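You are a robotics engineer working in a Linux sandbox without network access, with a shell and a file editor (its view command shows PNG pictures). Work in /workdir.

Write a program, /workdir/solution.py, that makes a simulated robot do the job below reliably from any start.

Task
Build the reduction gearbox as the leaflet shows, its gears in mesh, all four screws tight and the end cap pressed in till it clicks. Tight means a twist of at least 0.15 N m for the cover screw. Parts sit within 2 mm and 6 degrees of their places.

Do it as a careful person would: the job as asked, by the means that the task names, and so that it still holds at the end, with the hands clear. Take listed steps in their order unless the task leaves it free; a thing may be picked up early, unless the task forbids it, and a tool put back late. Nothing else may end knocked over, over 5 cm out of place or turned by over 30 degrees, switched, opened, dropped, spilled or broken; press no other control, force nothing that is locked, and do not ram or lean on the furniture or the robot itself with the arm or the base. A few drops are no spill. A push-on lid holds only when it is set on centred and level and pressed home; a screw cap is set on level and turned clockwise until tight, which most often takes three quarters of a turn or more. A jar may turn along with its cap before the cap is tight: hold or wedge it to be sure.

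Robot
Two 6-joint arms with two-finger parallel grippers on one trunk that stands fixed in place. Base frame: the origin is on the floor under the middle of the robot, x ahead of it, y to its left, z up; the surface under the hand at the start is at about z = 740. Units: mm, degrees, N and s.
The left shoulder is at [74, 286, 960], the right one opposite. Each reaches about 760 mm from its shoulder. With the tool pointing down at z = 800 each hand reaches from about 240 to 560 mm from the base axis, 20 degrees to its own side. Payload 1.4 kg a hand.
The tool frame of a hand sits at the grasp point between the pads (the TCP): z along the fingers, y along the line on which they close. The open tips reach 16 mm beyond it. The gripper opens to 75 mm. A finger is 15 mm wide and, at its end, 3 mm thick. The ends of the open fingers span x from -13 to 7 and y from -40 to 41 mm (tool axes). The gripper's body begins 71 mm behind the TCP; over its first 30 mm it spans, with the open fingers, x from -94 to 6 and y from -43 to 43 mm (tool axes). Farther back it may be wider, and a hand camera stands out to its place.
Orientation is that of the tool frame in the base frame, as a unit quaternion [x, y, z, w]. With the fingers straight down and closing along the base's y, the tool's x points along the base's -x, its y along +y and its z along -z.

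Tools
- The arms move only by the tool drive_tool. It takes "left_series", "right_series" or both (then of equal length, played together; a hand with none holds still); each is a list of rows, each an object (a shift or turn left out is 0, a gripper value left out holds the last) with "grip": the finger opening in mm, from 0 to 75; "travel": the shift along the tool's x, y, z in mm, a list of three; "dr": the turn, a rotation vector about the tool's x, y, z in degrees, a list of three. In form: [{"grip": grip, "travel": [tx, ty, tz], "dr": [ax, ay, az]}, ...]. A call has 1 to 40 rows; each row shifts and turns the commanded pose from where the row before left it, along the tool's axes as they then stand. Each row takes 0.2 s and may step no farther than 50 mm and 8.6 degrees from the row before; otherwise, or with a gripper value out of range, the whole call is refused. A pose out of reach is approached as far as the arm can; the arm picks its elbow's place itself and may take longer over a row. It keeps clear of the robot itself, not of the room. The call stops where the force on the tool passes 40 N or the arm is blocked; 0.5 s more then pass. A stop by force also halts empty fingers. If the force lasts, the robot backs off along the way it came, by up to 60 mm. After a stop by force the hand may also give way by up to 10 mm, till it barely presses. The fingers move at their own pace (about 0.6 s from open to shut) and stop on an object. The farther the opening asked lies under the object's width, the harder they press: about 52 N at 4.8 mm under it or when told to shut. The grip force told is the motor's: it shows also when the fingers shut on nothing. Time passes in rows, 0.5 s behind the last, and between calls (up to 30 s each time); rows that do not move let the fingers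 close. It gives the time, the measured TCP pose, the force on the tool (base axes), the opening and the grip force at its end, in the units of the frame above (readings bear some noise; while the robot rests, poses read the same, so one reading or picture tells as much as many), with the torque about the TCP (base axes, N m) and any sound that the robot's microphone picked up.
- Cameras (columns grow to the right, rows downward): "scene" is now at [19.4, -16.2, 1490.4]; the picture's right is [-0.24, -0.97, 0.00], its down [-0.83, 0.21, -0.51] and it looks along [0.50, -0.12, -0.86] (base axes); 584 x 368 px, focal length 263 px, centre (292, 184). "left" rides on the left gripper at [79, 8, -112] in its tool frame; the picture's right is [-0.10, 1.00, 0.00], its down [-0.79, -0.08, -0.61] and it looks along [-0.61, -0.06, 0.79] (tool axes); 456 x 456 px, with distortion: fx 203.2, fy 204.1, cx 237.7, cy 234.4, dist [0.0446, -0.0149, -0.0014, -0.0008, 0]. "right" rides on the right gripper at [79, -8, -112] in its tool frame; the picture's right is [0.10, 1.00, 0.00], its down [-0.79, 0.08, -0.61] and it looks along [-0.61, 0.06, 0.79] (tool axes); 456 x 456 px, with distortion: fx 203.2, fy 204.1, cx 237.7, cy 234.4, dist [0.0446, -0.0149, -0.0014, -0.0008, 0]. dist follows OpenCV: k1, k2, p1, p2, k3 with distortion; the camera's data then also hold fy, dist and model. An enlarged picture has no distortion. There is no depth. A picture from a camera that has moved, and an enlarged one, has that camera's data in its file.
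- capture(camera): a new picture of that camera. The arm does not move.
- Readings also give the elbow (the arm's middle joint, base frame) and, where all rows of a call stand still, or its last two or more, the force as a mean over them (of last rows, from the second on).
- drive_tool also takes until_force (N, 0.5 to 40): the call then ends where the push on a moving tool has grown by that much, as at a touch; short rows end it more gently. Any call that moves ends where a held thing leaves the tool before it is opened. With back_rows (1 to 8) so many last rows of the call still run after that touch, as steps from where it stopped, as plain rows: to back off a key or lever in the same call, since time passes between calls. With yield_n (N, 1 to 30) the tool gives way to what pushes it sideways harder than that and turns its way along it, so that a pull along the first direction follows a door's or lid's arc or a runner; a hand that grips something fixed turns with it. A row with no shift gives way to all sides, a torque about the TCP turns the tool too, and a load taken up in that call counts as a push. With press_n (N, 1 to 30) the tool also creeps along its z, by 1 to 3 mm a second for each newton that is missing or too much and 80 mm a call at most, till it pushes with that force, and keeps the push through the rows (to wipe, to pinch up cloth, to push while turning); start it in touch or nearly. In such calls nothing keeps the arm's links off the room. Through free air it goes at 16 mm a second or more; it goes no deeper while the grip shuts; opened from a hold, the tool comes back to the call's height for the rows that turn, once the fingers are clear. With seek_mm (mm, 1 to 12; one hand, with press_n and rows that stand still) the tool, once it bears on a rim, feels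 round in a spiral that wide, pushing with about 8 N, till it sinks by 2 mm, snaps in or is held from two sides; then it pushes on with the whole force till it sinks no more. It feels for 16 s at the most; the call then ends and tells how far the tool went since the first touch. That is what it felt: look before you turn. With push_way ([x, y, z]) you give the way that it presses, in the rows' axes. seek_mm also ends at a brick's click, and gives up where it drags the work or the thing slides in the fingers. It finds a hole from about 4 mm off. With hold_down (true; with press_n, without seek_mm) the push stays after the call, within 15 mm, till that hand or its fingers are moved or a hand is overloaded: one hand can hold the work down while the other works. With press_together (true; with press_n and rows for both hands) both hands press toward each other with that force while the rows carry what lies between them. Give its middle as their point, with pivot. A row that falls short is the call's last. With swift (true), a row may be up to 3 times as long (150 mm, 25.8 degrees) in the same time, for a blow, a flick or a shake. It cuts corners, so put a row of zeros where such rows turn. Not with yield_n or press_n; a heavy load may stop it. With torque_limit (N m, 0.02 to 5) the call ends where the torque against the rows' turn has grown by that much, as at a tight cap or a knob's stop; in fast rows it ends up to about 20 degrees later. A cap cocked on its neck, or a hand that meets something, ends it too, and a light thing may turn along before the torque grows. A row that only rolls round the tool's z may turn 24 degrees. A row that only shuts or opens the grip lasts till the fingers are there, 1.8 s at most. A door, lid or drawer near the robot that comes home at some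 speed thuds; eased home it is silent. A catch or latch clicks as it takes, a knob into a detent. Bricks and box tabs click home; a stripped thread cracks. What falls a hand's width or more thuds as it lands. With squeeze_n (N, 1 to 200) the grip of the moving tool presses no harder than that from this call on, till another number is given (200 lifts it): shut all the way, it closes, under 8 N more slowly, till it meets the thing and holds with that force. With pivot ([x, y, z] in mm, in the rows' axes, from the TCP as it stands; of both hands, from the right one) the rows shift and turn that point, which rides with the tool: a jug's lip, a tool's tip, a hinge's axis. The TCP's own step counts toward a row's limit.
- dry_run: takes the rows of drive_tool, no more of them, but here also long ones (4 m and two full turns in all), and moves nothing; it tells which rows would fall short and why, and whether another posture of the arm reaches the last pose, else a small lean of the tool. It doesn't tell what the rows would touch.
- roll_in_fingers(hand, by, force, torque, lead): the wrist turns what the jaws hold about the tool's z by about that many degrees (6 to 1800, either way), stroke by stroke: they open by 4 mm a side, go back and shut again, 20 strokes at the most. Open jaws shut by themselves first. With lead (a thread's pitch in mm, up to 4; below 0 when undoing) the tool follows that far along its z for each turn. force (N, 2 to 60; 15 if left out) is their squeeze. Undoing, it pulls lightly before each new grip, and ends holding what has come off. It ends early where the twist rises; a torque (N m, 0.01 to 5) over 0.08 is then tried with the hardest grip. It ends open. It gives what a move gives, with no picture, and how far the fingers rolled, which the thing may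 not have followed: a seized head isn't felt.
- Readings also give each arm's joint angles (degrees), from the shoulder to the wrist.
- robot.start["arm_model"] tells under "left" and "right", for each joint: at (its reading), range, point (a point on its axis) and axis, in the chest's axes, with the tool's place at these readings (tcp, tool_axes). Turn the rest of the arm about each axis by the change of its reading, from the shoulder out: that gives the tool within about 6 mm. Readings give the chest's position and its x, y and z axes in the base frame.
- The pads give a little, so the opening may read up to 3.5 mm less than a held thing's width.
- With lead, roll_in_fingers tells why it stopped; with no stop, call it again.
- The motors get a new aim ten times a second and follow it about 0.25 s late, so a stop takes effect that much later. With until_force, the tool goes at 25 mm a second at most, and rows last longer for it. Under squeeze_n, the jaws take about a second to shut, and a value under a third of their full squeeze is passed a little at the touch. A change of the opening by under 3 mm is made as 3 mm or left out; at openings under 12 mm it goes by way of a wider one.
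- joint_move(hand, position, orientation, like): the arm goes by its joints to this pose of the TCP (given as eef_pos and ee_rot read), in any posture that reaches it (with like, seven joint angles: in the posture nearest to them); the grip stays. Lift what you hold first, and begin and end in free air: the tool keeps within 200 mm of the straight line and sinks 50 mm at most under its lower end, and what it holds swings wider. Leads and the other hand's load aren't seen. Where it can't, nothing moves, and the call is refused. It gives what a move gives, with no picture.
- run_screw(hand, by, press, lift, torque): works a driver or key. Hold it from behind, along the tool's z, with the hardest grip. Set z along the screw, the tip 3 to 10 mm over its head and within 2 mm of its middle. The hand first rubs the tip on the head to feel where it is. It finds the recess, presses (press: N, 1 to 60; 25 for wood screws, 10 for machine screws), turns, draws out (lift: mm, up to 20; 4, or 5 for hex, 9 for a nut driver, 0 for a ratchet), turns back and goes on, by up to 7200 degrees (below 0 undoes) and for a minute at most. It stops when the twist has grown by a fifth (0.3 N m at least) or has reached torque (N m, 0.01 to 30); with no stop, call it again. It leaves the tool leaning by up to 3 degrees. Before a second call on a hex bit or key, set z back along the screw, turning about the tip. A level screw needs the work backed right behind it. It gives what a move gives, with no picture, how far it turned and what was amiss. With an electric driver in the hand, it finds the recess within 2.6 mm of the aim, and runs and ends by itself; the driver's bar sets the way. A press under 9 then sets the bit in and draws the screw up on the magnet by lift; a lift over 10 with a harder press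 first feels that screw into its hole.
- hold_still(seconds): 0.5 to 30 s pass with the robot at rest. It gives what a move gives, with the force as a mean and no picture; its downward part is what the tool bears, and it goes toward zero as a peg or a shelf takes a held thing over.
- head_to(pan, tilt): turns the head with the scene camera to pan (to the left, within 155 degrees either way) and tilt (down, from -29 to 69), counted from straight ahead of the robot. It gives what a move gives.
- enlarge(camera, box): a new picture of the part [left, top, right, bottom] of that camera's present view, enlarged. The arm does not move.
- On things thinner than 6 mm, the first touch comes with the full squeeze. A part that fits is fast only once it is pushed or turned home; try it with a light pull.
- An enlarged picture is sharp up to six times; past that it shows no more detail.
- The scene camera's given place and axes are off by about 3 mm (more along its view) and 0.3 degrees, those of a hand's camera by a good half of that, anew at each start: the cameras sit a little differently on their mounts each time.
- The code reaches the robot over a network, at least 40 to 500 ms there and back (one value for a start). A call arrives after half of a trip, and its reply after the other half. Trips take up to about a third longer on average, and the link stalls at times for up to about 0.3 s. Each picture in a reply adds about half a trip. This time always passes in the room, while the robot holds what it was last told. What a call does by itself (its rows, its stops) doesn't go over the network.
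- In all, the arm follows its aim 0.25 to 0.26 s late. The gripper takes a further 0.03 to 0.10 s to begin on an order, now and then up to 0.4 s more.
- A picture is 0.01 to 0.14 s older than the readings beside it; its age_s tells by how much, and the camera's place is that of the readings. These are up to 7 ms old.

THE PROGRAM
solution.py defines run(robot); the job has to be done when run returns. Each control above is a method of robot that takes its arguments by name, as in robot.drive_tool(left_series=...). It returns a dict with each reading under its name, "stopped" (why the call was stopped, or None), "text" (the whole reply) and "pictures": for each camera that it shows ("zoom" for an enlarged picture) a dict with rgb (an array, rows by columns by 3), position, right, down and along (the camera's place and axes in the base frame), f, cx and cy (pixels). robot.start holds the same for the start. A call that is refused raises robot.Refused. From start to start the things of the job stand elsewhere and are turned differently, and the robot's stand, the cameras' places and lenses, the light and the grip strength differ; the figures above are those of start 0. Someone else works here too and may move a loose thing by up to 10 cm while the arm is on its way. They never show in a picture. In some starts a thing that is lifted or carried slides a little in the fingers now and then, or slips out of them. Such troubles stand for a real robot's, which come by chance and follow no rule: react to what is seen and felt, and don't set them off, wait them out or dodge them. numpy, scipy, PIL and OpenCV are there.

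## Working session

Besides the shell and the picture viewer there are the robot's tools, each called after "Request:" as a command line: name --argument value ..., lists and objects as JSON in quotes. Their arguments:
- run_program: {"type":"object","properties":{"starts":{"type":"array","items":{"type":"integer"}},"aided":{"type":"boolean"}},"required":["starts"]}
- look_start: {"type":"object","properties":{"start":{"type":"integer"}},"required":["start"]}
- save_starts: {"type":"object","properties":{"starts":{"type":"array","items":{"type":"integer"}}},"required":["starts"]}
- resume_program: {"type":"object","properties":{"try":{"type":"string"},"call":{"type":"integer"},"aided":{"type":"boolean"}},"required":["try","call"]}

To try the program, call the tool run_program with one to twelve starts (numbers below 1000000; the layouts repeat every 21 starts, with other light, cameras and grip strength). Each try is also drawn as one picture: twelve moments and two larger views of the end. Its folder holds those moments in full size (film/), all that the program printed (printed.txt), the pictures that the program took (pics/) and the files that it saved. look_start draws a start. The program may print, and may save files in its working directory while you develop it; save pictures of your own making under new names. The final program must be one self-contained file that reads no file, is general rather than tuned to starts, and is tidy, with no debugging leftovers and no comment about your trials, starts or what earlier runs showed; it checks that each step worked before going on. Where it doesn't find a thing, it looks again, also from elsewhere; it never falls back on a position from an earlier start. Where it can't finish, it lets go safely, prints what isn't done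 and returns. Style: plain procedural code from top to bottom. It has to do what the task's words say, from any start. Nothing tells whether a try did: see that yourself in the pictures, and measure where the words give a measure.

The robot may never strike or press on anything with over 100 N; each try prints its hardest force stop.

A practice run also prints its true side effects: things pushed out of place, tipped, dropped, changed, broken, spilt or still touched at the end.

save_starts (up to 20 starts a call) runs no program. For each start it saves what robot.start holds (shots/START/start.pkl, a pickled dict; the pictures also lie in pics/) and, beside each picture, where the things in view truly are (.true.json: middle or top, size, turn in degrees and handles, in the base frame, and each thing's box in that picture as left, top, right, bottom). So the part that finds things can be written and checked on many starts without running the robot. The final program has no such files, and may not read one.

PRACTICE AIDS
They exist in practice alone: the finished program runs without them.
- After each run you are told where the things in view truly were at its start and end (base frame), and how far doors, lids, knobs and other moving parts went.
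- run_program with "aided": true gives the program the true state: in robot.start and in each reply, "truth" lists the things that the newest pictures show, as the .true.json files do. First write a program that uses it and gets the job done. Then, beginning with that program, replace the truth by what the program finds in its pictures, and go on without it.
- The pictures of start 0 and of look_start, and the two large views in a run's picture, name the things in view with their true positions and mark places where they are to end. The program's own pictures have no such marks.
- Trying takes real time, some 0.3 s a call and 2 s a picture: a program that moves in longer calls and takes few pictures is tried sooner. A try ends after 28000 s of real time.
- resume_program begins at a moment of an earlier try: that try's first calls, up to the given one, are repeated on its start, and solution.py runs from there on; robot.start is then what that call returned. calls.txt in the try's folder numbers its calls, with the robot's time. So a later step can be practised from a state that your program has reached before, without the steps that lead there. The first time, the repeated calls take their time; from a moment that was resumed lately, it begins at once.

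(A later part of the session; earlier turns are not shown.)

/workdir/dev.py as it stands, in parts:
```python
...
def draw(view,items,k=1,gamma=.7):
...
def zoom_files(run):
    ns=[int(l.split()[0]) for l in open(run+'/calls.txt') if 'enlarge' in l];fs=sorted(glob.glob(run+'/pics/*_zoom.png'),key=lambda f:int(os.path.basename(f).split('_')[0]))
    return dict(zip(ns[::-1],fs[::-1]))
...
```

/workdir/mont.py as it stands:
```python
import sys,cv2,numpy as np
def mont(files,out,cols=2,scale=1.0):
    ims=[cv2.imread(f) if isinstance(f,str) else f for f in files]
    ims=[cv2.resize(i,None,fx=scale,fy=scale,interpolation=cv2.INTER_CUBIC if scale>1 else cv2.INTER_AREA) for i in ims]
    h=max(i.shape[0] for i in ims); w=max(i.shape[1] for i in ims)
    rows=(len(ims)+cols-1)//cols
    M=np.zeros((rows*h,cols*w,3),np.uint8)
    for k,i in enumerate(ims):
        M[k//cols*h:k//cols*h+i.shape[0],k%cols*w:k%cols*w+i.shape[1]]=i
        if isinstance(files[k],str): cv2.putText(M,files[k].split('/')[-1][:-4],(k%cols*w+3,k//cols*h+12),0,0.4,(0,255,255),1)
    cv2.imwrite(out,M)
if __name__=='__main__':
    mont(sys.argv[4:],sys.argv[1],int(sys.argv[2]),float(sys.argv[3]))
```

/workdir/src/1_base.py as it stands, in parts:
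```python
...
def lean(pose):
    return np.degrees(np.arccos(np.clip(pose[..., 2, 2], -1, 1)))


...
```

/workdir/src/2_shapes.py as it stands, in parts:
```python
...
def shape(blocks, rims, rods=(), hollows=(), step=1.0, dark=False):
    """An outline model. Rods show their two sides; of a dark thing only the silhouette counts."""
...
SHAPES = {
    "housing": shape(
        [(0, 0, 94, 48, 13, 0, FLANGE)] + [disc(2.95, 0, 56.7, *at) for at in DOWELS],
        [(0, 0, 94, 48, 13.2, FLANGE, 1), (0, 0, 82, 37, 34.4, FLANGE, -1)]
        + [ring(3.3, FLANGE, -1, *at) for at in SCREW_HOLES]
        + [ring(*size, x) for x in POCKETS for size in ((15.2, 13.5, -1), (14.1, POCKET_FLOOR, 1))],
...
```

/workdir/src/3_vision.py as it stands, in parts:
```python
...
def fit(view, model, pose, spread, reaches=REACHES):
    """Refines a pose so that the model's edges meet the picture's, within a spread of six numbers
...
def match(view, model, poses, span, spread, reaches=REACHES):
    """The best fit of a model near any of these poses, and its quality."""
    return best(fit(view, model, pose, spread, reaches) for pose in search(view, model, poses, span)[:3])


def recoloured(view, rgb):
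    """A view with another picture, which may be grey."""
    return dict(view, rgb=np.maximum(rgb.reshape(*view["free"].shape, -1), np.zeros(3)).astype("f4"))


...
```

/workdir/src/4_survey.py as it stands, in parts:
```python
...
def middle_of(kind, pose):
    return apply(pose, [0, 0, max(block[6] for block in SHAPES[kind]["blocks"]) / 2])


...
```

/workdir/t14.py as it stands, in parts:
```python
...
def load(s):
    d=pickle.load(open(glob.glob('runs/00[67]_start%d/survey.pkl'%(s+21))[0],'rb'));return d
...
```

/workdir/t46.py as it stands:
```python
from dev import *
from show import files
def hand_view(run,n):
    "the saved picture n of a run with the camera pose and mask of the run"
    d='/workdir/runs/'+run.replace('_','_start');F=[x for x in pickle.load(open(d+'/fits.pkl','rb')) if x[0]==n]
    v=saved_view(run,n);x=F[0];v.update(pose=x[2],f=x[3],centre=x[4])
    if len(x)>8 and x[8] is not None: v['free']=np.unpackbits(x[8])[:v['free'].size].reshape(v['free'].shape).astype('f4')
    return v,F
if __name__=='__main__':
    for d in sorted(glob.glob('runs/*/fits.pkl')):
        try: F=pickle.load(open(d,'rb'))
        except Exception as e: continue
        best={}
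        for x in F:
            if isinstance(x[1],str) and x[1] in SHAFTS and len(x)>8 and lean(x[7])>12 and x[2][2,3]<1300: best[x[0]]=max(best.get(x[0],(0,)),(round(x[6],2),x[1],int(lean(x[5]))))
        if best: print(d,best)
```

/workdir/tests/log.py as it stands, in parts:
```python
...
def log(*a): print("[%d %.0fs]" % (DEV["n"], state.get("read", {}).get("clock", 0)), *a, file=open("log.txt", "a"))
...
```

```bash
cd /workdir && grep -E "INSPECT|TROUBLE|strain" runs/041_start106/log.txt | cut -c1-200; awk '/STEP 13/,0' runs/034_start109/log.txt | grep -vE "stroke|STOP|gearbox q|aligned" | cut -c1-210 | tail -n 110
```

```text
[331 577s]   INSPECT bearing [ 0.09  1.32 61.92] lean 17.5
[338 596s]    strain [-0. -0. -2.  0.  0.  0.] at [423.9 106.5 833.2] aim-here [  0.7   0.  -12.8] -0.0 F [2.1, -0.8, -0.4] open 0.0
[339 598s]    strain [-0. -0. -7.  0.  0.  0.] at [424.3 107.1 822.8] aim-here [ 0.3 -0.6 -2.4] -0.0 F [-2.3, 1.6, 5.8] open 0.0
[344 602s]   INSPECT bearing [-0.13  0.22 56.34] lean 5.6
[344 602s] TROUBLE the bearing isn't home < ['require', 'install', 'f', 'persist', 'run', 'run']
[358 640s]    strain [-0. -0. -2.  0.  0.  0.] at [419.4 105.7 829.5] aim-here [-0.8  0.3 -9.3] 0.0 F [-0.1, 0.5, 0.6] open 0.0
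[359 642s]    strain [-0. -0. -7.  0.  0.  0.] at [420.7 105.  819.5] aim-here [-2.1  1.   0.7] 0.0 F [2.8, -2.8, 4.5] open 0.0
[364 646s]   INSPECT bearing [-0.17  0.16 53.81] lean 0.1
[627 1183s] ==== STEP 13 screw
[627 1183s]  plan screw [ 457. -392.  743.] lean 76 left cost inf final w 13 gap 6 tilts -76 0 0.7s
[627 1183s]  SNATCH [ 457. -392.  743.] cost 5.10 right 24.000000000000004 [  12.   -1.   16. -119. -119.  -16.] [ 352. -528.]
[627 1183s]  RAKE plan [ 457. -392.  743.] cost 8.47 right [19.  5.  0.] tilt 20
[627 1183s]  PICK screw right
[629 1195s]    look r screw q 0.56 [  4.5  -4.4  21.  -73.1   0.8  16.4]
[629 1195s]   REPLAN
[629 1195s]  plan screw [ 438. -381.  743.] lean 78 left cost inf final w 13 gap 6 tilts -78 0 0.6s
[629 1195s]  SNATCH [ 438. -381.  743.] cost 6.09 right 24.62406698189367 [  11.   -1.   16. -166.  -54.  -22.] [ 358. -538.]
[629 1195s]  RAKE plan [ 438. -381.  743.] cost 9.32 right [10. 17.  0.] tilt 30
[629 1195s]  PICK screw right
[631 1203s]    look r screw q 0.70 [  1.7  21.4  -1.4  72.    0.3 -14.7]
[631 1203s]   REPLAN
[631 1203s]  plan screw [ 456. -392.  744.] lean 79 left cost inf final w 13 gap 6 tilts -79 0 0.6s
[631 1203s]  SNATCH [ 456. -392.  743.] cost 5.11 right 24.000000000000004 [  12.   -1.   16. -119. -119.  -16.] [ 352. -528.]
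[631 1203s]  RAKE plan [ 456. -392.  743.] cost 8.47 right [19.  5.  0.] tilt 20
[631 1203s]  PICK screw right
[633 1210s]    look r screw q 0.62 [-0.5  2.1  0.6 -0.5  0.9 -0. ]
[635 1212s]    look r screw q 0.00 None
[635 1212s] TROUBLE the screw isn't where it was < ['require', 'locate', 'pick', 'fetch', 'install', 'f']
[642 1219s]  SURVEY 15s yaw 14.5 hou[ 421 -158] cap[545 -10]
[642 1219s]  SCAN gearbox screw
[645 1241s]    look r screw q 0.18 None
[646 1241s]    look r screw q 0.18 None
[646 1241s] TROUBLE the screw isn't seen in its seat < ['inspect', 'search_gearbox', 'install', 'f', 'persist', 'run']
[648 1241s]    look r screw q 0.14 None
[648 1241s]  scanned []
[648 1241s]  SCAN screw
[665 1294s]  scanned []
[665 1294s] TROUBLE no screw is found < ['require', 'install', 'f', 'persist', 'run', 'run']
[672 1301s]  SURVEY 14s yaw 14.5 hou[ 421 -158] cap[545 -10] scr[ 325 -386]L76 scr[ 445 -388]L76
[672 1301s]  plan screw [ 456. -392.  743.] lean 76 left cost inf final w 13 gap 6 tilts -76 0 0.4s
[672 1301s]  plan screw [ 336. -392.  743.] lean 76 right cost 2.45 final w 13 gap 6 tilts 34 -42 0.4s
[672 1301s]  PICK screw right
[674 1322s]    look r screw q 0.71 [ 1.5  3.1 -0.5 -0.3  0.8  0. ]
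[676 1324s]    look r screw q 0.46 [ 1.9 -1.9  5.9 -7.9 -1.3  1.9]
[678 1325s]    look r screw q 0.44 None
[678 1325s] TROUBLE the screw isn't where it was < ['require', 'locate', 'pick', 'fetch', 'install', 'f']
[685 1330s]  SURVEY 14s yaw 14.5 hou[ 421 -158] cap[545 -10] scr[ 446 -388]L76
[685 1330s]  SCAN gearbox screw
[688 1352s]    look r screw q 0.22 None
[689 1352s]    look r screw q 0.24 None
[689 1352s] TROUBLE the screw isn't seen in its seat < ['inspect', 'search_gearbox', 'install', 'f', 'persist', 'run']
[691 1352s]    look r screw q 0.17 None
[691 1352s]  scanned []
[691 1352s]  SCAN screw
[708 1406s]  scanned [array([ 457., -392.,  743.])]
[708 1406s]  plan screw [ 457. -392.  743.] lean 76 left cost inf final w 13 gap 6 tilts -76 0 0.8s
[708 1406s]  SNATCH [ 457. -392.  743.] cost 6.10 right 24.000000000000004 [  12.   -1.   16. -119. -119.  -16.] [ 352. -528.]
[708 1406s]  RAKE plan [ 457. -392.  743.] cost 8.47 right [19.  5.  0.] tilt 20
[708 1406s]  PICK screw right
[711 1423s]    look r screw q 0.79 [ 1.5  1.9  1.1 -0.7  0.2 -0. ]
[713 1425s]    look r screw q 0.00 None
[713 1425s] TROUBLE the screw isn't where it was < ['require', 'locate', 'pick', 'fetch', 'install', 'f']
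[720 1432s]  SURVEY 16s yaw 14.5 hou[ 421 -158] cap[545 -10]
[720 1432s]  SCAN gearbox screw
[723 1455s]    look r screw q 0.22 None
[724 1455s]    look r screw q 0.25 None
[724 1455s] TROUBLE the screw isn't seen in its seat < ['inspect', 'search_gearbox', 'install', 'f', 'persist', 'run']
[726 1455s]    look r screw q 0.19 None
[726 1455s]  scanned []
[726 1455s]  SCAN screw
[743 1512s]  scanned []
[743 1512s] TROUBLE no screw is found < ['require', 'install', 'f', 'persist', 'run', 'run']
[750 1519s]  SURVEY 16s yaw 14.5 hou[ 421 -158] cap[545 -10] scr[ 325 -386]L76 scr[ 445 -388]L76
[750 1519s]  plan screw [ 456. -392.  743.] lean 76 left cost inf final w 13 gap 6 tilts -76 0 0.5s
[750 1519s]  plan screw [ 336. -392.  743.] lean 76 right cost 3.46 final w 13 gap 6 tilts 34 -42 2.2s
[750 1519s]  PICK screw right
[752 1544s]    look r screw q 0.52 [ 1.   2.7  1.4 -0.2  2.3  0. ]
[754 1546s]    look r screw q 0.46 [ 1.3 -1.4  4.3 -7.4 -0.8  1.6]
[756 1548s]    look r screw q 0.46 [-0.2 -0.2  0.9  0.7 -0.4  0. ]
[758 1550s]    look r screw q 0.40 None
[758 1550s] TROUBLE the screw isn't where it was < ['require', 'locate', 'pick', 'fetch', 'install', 'f']
[765 1554s]  SURVEY 24s yaw 14.5 hou[ 421 -158] cap[545 -10] scr[ 445 -388]L76
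[765 1554s]  SCAN gearbox screw
[768 1586s]    look r screw q 0.20 None
[769 1586s]    look r screw q 0.23 None
[769 1586s] TROUBLE the screw isn't seen in its seat < ['inspect', 'search_gearbox', 'install', 'f', 'persist', 'run']
[771 1586s]    look r screw q 0.15 None
[771 1586s]  scanned []
[771 1586s]  SCAN screw
[788 1639s]  scanned [array([ 456., -392.,  743.])]
[788 1639s]  plan screw [ 456. -392.  743.] lean 76 left cost inf final w 13 gap 6 tilts -76 0 0.5s
[788 1639s]  SNATCH [ 456. -392.  743.] cost 7.10 right 24.000000000000004 [  12.   -1.   16. -119. -119.  -16.] [ 352. -528.]
[788 1639s]  RAKE plan [ 456. -392.  743.] cost 8.47 right [19.  5.  0.] tilt 20
[788 1639s]  PICK screw right
[791 1654s]    look r screw q 0.77 [ 0.9  1.5  0.9 -0.7  0.6 -0. ]
[793 1657s]    look r screw q 0.00 None
[793 1657s] TROUBLE the screw isn't where it was < ['require', 'locate', 'pick', 'fetch', 'install', 'f']
[800 1663s]  SURVEY 14s yaw 14.5 hou[ 421 -158] cap[545 -10]
[800 1663s]  SCAN gearbox screw
[803 1685s]    look r screw q 0.20 None
[804 1685s]    look r screw q 0.24 None
[804 1685s] TROUBLE the screw isn't seen in its seat < ['inspect', 'search_gearbox', 'install', 'f', 'persist', 'run']
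[806 1685s]    look r screw q 0.17 None
[806 1685s]  scanned []
[806 1685s]  SCAN screw
[823 1738s]  scanned []
[823 1738s] TROUBLE no screw is found < ['require', 'install', 'f', 'persist', 'run', 'run']
[830 1745s]  SURVEY 13s yaw 14.5 hou[ 421 -158] cap[545 -10] scr[ 325 -386]L76 scr[ 445 -388]L76
[830 1745s]  plan screw [ 456. -392.  743.] lean 76 left cost inf final w 13 gap 6 tilts -76 0 0.4s
[830 1745s]  plan screw [ 336. -392.  743.] lean 76 right cost 4.46 final w 13 gap 6 tilts 34 -42 1.8s
[830 1745s]  PICK screw right
[832 1766s]    look r screw q 0.50 [ 1.7  3.4  1.1 -0.1  0.2  1.9]
[834 1768s]    look r screw q 0.46 [ 0.4 -0.8  5.8 -1.7  0.8  0. ]
[836 1770s]    look r screw q 0.41 None
[836 1770s] TROUBLE the screw isn't where it was < ['require', 'locate', 'pick', 'fetch', 'install', 'f']
[837 1774s] END built 12 troubles 17
```

```bash
cd /workdir && python show.py 034_109 629 631 633 635 674 676 678 711 713 c3 k0.9; cat show.py
```

```text
"python show.py RUNDIR n1 n2 ... : overlays the best fits of these calls' pictures -> v/a.png"
from dev import *
import os
def files(run):
    ns=[int(l.split()[0]) for l in open(run+'/calls.txt') if 'enlarge' in l];fs=sorted(glob.glob(run+'/pics/*_zoom.png'),key=lambda f:int(os.path.basename(f).split('_')[0]))
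    return dict(zip(ns[::-1],fs[::-1]))
def model(m):
    if isinstance(m,list): state['built']=m;return gearbox_shape()
    return m
def overlay(run,n,k=1,F=None):
    F=F if F is not None else pickle.load(open(run+'/fits.pkl','rb'))
    f=files(run)[n]
    rgb=cv2.imread(f)[:,:,::-1].astype('f4');mine=[x for x in F if x[0]==n];best={}
    for x in mine:
        key=x[1] if isinstance(x[1],str) else 'other'
        if key not in best or x[6]>=best[key][6]-.03: best[key]=x
    if not mine: im=cv2.resize((255*(rgb[:,:,::-1]/255)**.7).astype('u1'),None,fx=k,fy=k)
    else:
        x=mine[0];view=dict(rgb=rgb,pose=x[2],f=x[3],centre=x[4],free=np.ones(rgb.shape[:2],'f4'),floor=-np.inf)
        im=draw(view,[(model(b[1]),b[5]) for b in best.values()],k)
    cv2.putText(im,'%d '%n+' '.join('%s %.2f'%(key,b[6]) for key,b in best.items()),(4,14),0,.5,(255,255,255),1,cv2.LINE_AA)
    return im
if __name__=='__main__':
    ims=[];k=1;cols=4
    for a in sys.argv[1:]:
        if a[0]=='k': k=float(a[1:])
        elif a[0]=='c': cols=int(a[1:])
        elif '_' in a: run=glob.glob('runs/'+a.replace('_','_start'))[0]
        elif '-' in a:
            lo,hi=map(int,a.split('-'));ims+=[overlay(run,n,k) for n in range(lo,hi+1) if n in files(run)]
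        else: ims.append(overlay(run,int(a),k))
    mont(ims,'v/a.png',cols,1)
```

View /workdir/v/a.png

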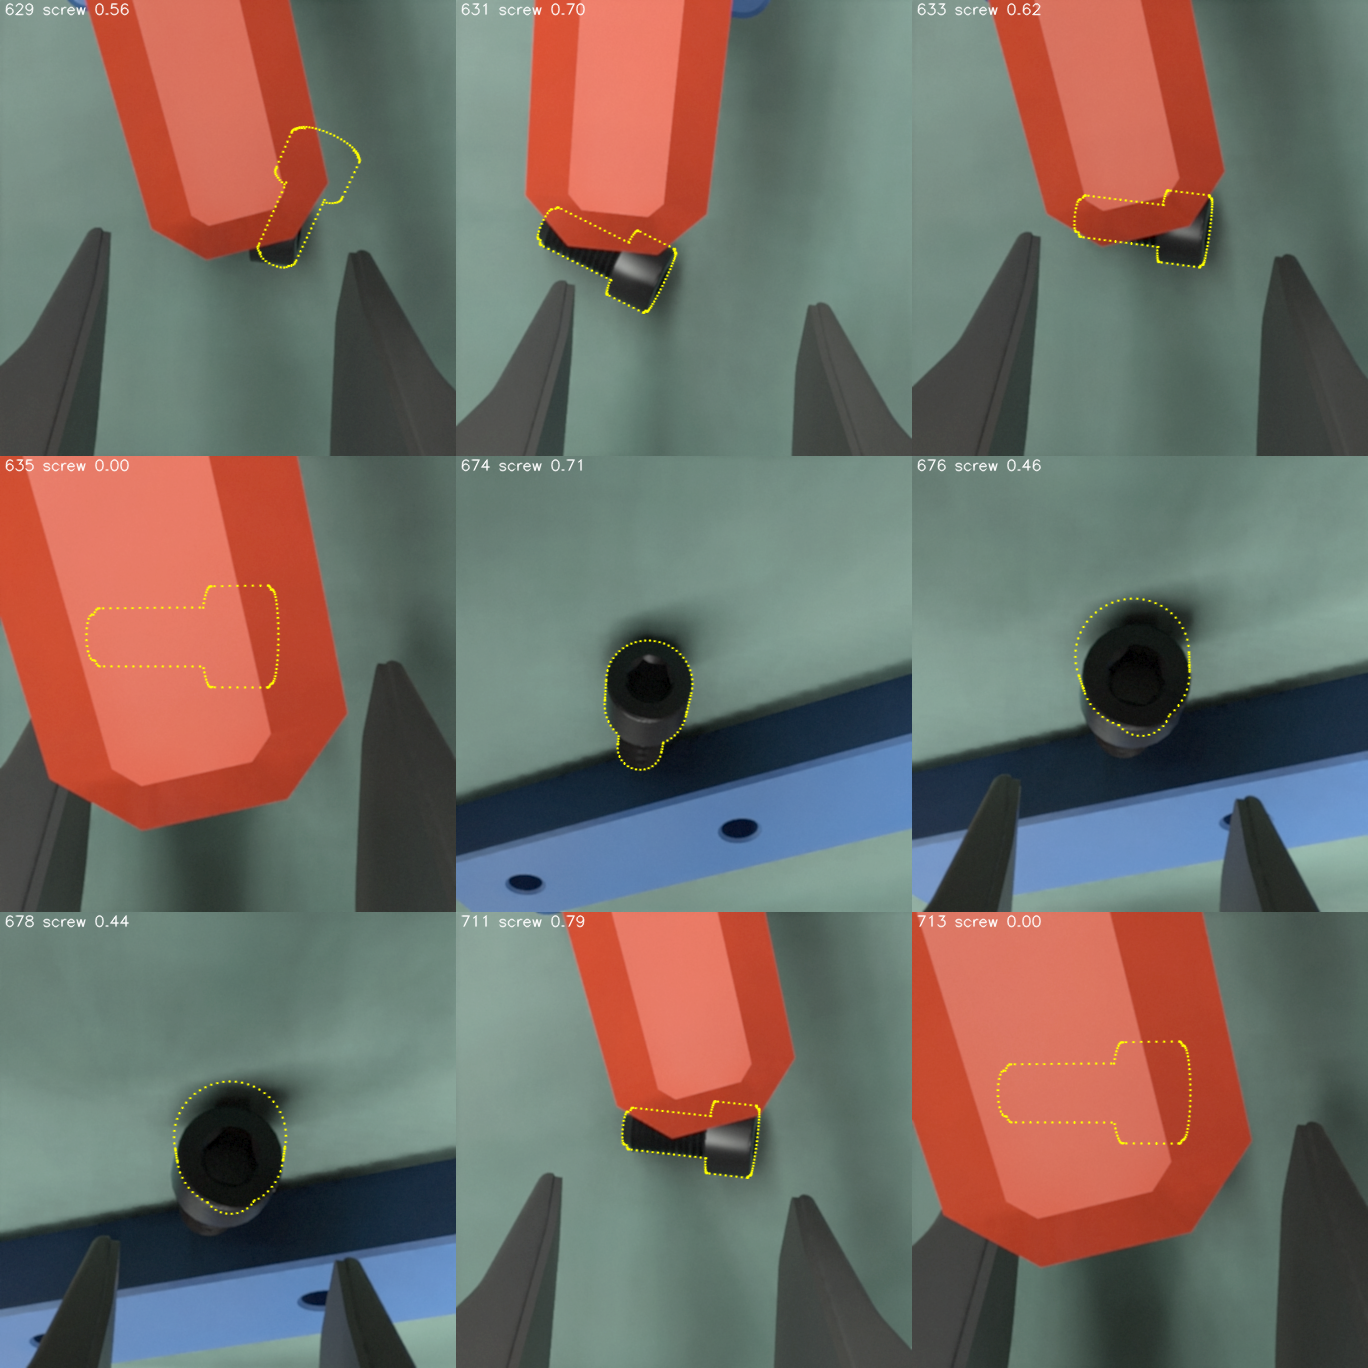

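```bash
cd /workdir && cat t53.py | head -40; cat > t61.py <<'EOF'
"regression of screw looks with another colour mix"
from dev import *
import dev
def views(run,kind,every=1):
    F=pickle.load(open(run+'/fits.pkl','rb'));L=pickle.load(open(run+'/looks.pkl','rb'));Z_=zoom_files(run);first={}
    for x in F: first.setdefault(x[0],x)
    for n,poses,(span,spread) in L:
        x=first.get(n)
        if x is None or x[1]!=kind or n not in Z_: continue
        rgb=cv2.GaussianBlur(cv2.imread(Z_[n])[:,:,::-1].astype('f4'),(0,0),.7)
        free=np.unpackbits(x[8])[:rgb.shape[0]*rgb.shape[1]].reshape(rgb.shape[:2]).astype('f4')
        yield n,dict(rgb=rgb,pose=x[2],f=x[3],centre=x[4],free=free),poses,span,spread
if __name__=='__main__':
  ims=[];tot=[]
  for run in sorted(glob.glob('runs/034_start*')):
    for n,v,poses,span,spread in views(run,'screw'):
        if poses[0][2,3]>775: continue
        rgb=v['rgb'];m=SHAPES['screw']
        a=match(recoloured(v,3*rgb-2*rgb.mean(2,keepdims=True)),m,poses,span,spread)
        b=match(recoloured(v,3*rgb-2*rgb.mean(2,keepdims=True)+5*np.maximum(rgb[...,2:]-1.1*rgb[...,1:2],0)),m,poses,span,spread)
        d=norm(middle_of('screw',a[0])-middle_of('screw',b[0]));tot.append((a[1],b[1],d))
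        if d>1.5 or abs(a[1]-b[1])>.12:
            print(run[5:],n,'%.2f %.2f d %.1f'%(a[1],b[1],d),'lean %.0f'%lean(poses[0]))
            if d>1.5: ims+=[draw(v,[('screw',a[0])],.5),draw(v,[('screw',b[0])],.5)]
  print(len(tot),np.mean(tot,0));mont(ims[:36],'v/a.png',6,1)
EOF
timeout 570 python t61.py
```

```text
from t46 import *
for run,n in (('033_109',361),('033_110',502)):
    v,F=hand_view(run,n);L=[l for l in pickle.load(open('runs/'+run.replace('_','_start')+'/looks.pkl','rb')) if l[0]==n][0]
    level=L[1];cocked=[pose @ turn(Z, way) @ turn(Y, angle) for pose in level for way in range(0, 360, 45) for angle in (9, 20)]
    for g in (level,level+cocked):
        t=time.time();p,q=recognise(v,SHAPES['bearing'],g,7,(2,2,4,5,5,.01));print(n,q,(inv(level[0])@p)[:3,3],lean(p),time.time()-t)
for n in (180,191,200,211,221):
    v,F=hand_view('033_107',n);L=[l for l in pickle.load(open('runs/033_start107/looks.pkl','rb')) if l[0]==n][0]
    pose=L[1][0];middle=middle_of('pinion',pose)
    g=[frame(middle) @ turn(Z, angle) @ frame(-middle) @ pose for angle in sorted(range(-176,177,8),key=abs)]+resting_poses('pinion',middle)
    t=time.time();p,q=recognise(v,SHAPES['pinion'],g,24,rest_spread('pinion',pose,4));print(n,q,middle_of('pinion',p),lean(p),heading(p[:3,2]),time.time()-t)
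    p,q=recognise(v,SHAPES['pinion'],[p@twist([1,2,-1,2,0,0])],6,rest_spread('pinion',pose,4));print('   ',q,middle_of('pinion',p),lean(p),heading(p[:3,2]))
034_start109 752 0.52 0.72 d 1.8 lean 76
034_start109 832 0.50 0.75 d 1.7 lean 76
034_start110 667 0.70 0.71 d 3.2 lean 77
034_start111 563 0.55 0.58 d 2.4 lean 77
189 [0.74 0.74 0.13]
```

View /workdir/v/a.png

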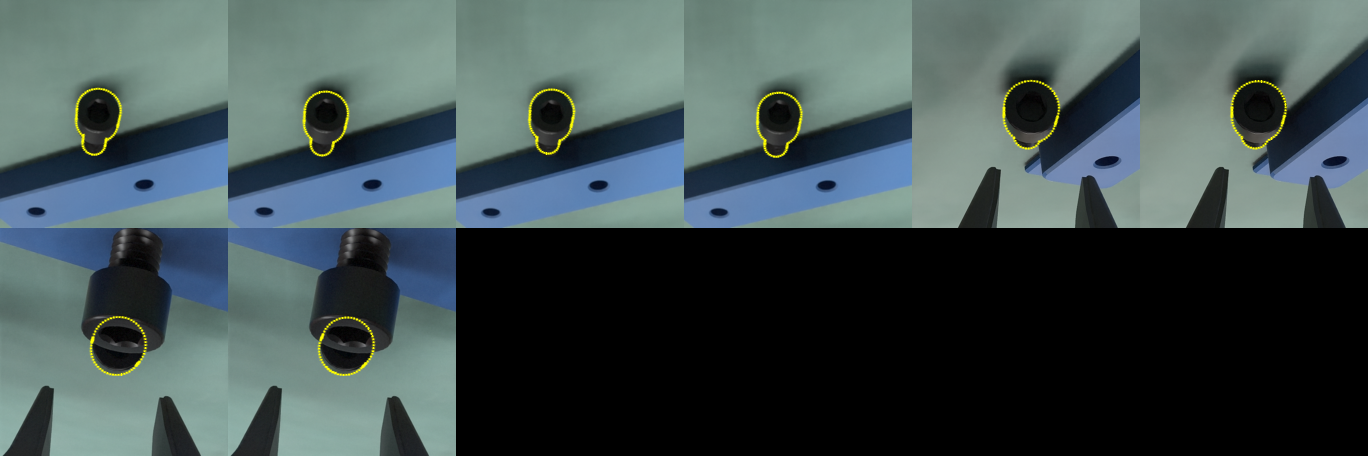

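```bash
cd /workdir && cat > t62.py <<'EOF'
from t61 import *
ims=[]
for run in sorted(glob.glob('runs/034_start*')):
    for n,v,poses,span,spread in views(run,'screw'):
        if poses[0][2,3]>775: continue
        rgb=v['rgb'];m=SHAPES['screw']
        w=recoloured(v,3*rgb-2*rgb.mean(2,keepdims=True)+5*np.maximum(rgb[...,2:]-1.1*rgb[...,1:2],0))
        b=match(w,m,poses[:12],span,spread)
        if b[1]<.62:
            im=draw(w,[('screw',b[0])],.5);cv2.putText(im,'%s %d %.2f'%(run[-3:],n,b[1]),(2,12),0,.45,(0,0,255));ims.append(im)
print(len(ims));mont(ims[:42],'v/b.png',7,1)
EOF
timeout 570 python t62.py
```

```text
40
```

View /workdir/v/b.png

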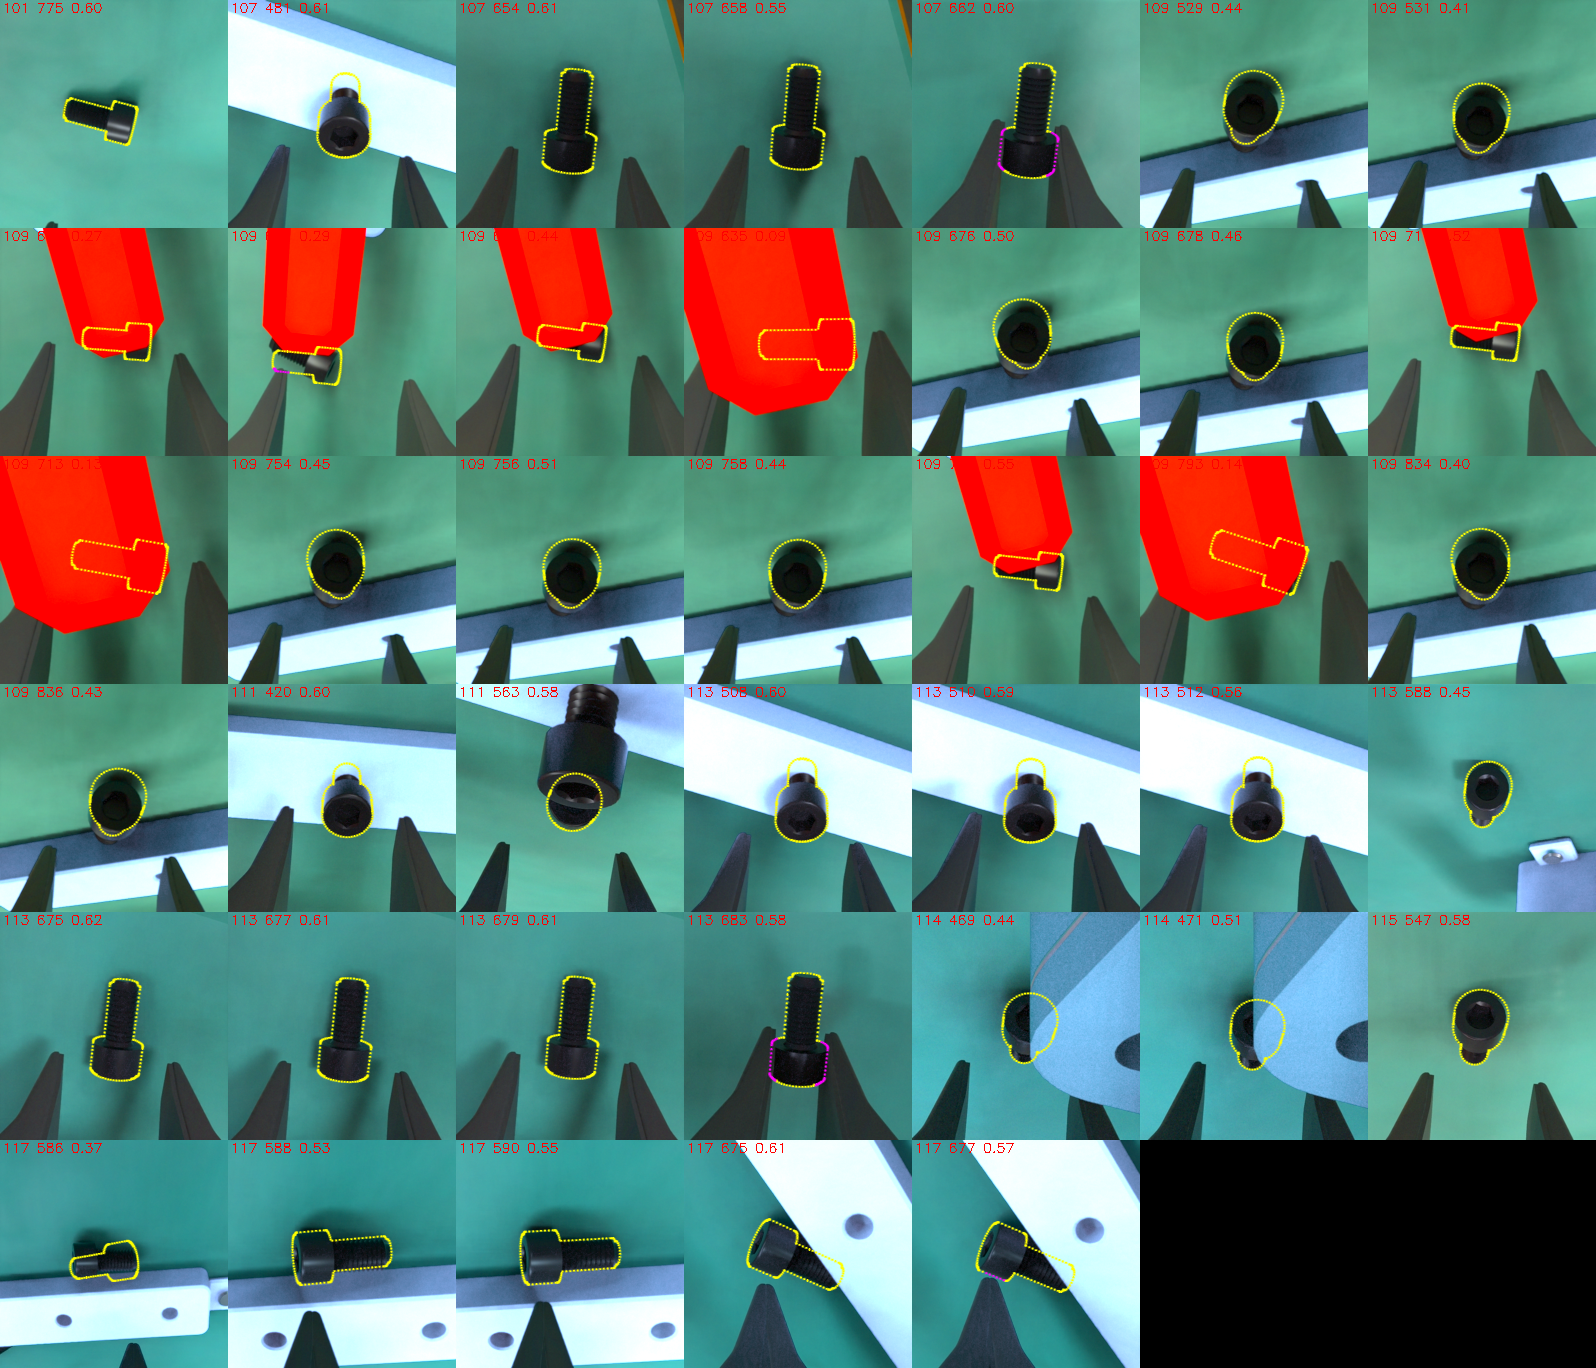

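```bash
cd /workdir && cat > t63.py <<'EOF'
from t61 import *
ims=[]
for run,ns in (('runs/034_start109',(527,529,676,754,834,832)),('runs/034_start113',(588,)),('runs/034_start117',(586,))):
    for n,v,poses,span,spread in views(run,'screw'):
        if n not in ns: continue
        rgb=v['rgb'];m=SHAPES['screw']
        w=recoloured(v,3*rgb-2*rgb.mean(2,keepdims=True)+5*np.maximum(rgb[...,2:]-1.1*rgb[...,1:2],0))
        g=recoloured(v,np.clip(60+500*np.abs(np.log((rgb[...,0]+6)/(rgb[...,1:].max(2)+6))),0,255))
        for b,u in ((match(w,m,poses,span,spread),w),(fit(w,m,poses[0],spread),w),(match(g,m,poses,span,spread),g),(fit(g,m,poses[0],spread),g)):
            im=draw(u,[('screw',b[0])],.45);cv2.putText(im,'%s %d %.2f'%(run[-3:],n,b[1]),(2,12),0,.45,(0,0,255));ims.append(im)
print(len(ims));mont(ims[:42],'v/b.png',8,1)
EOF
timeout 570 python t63.py
```

```text
32
```

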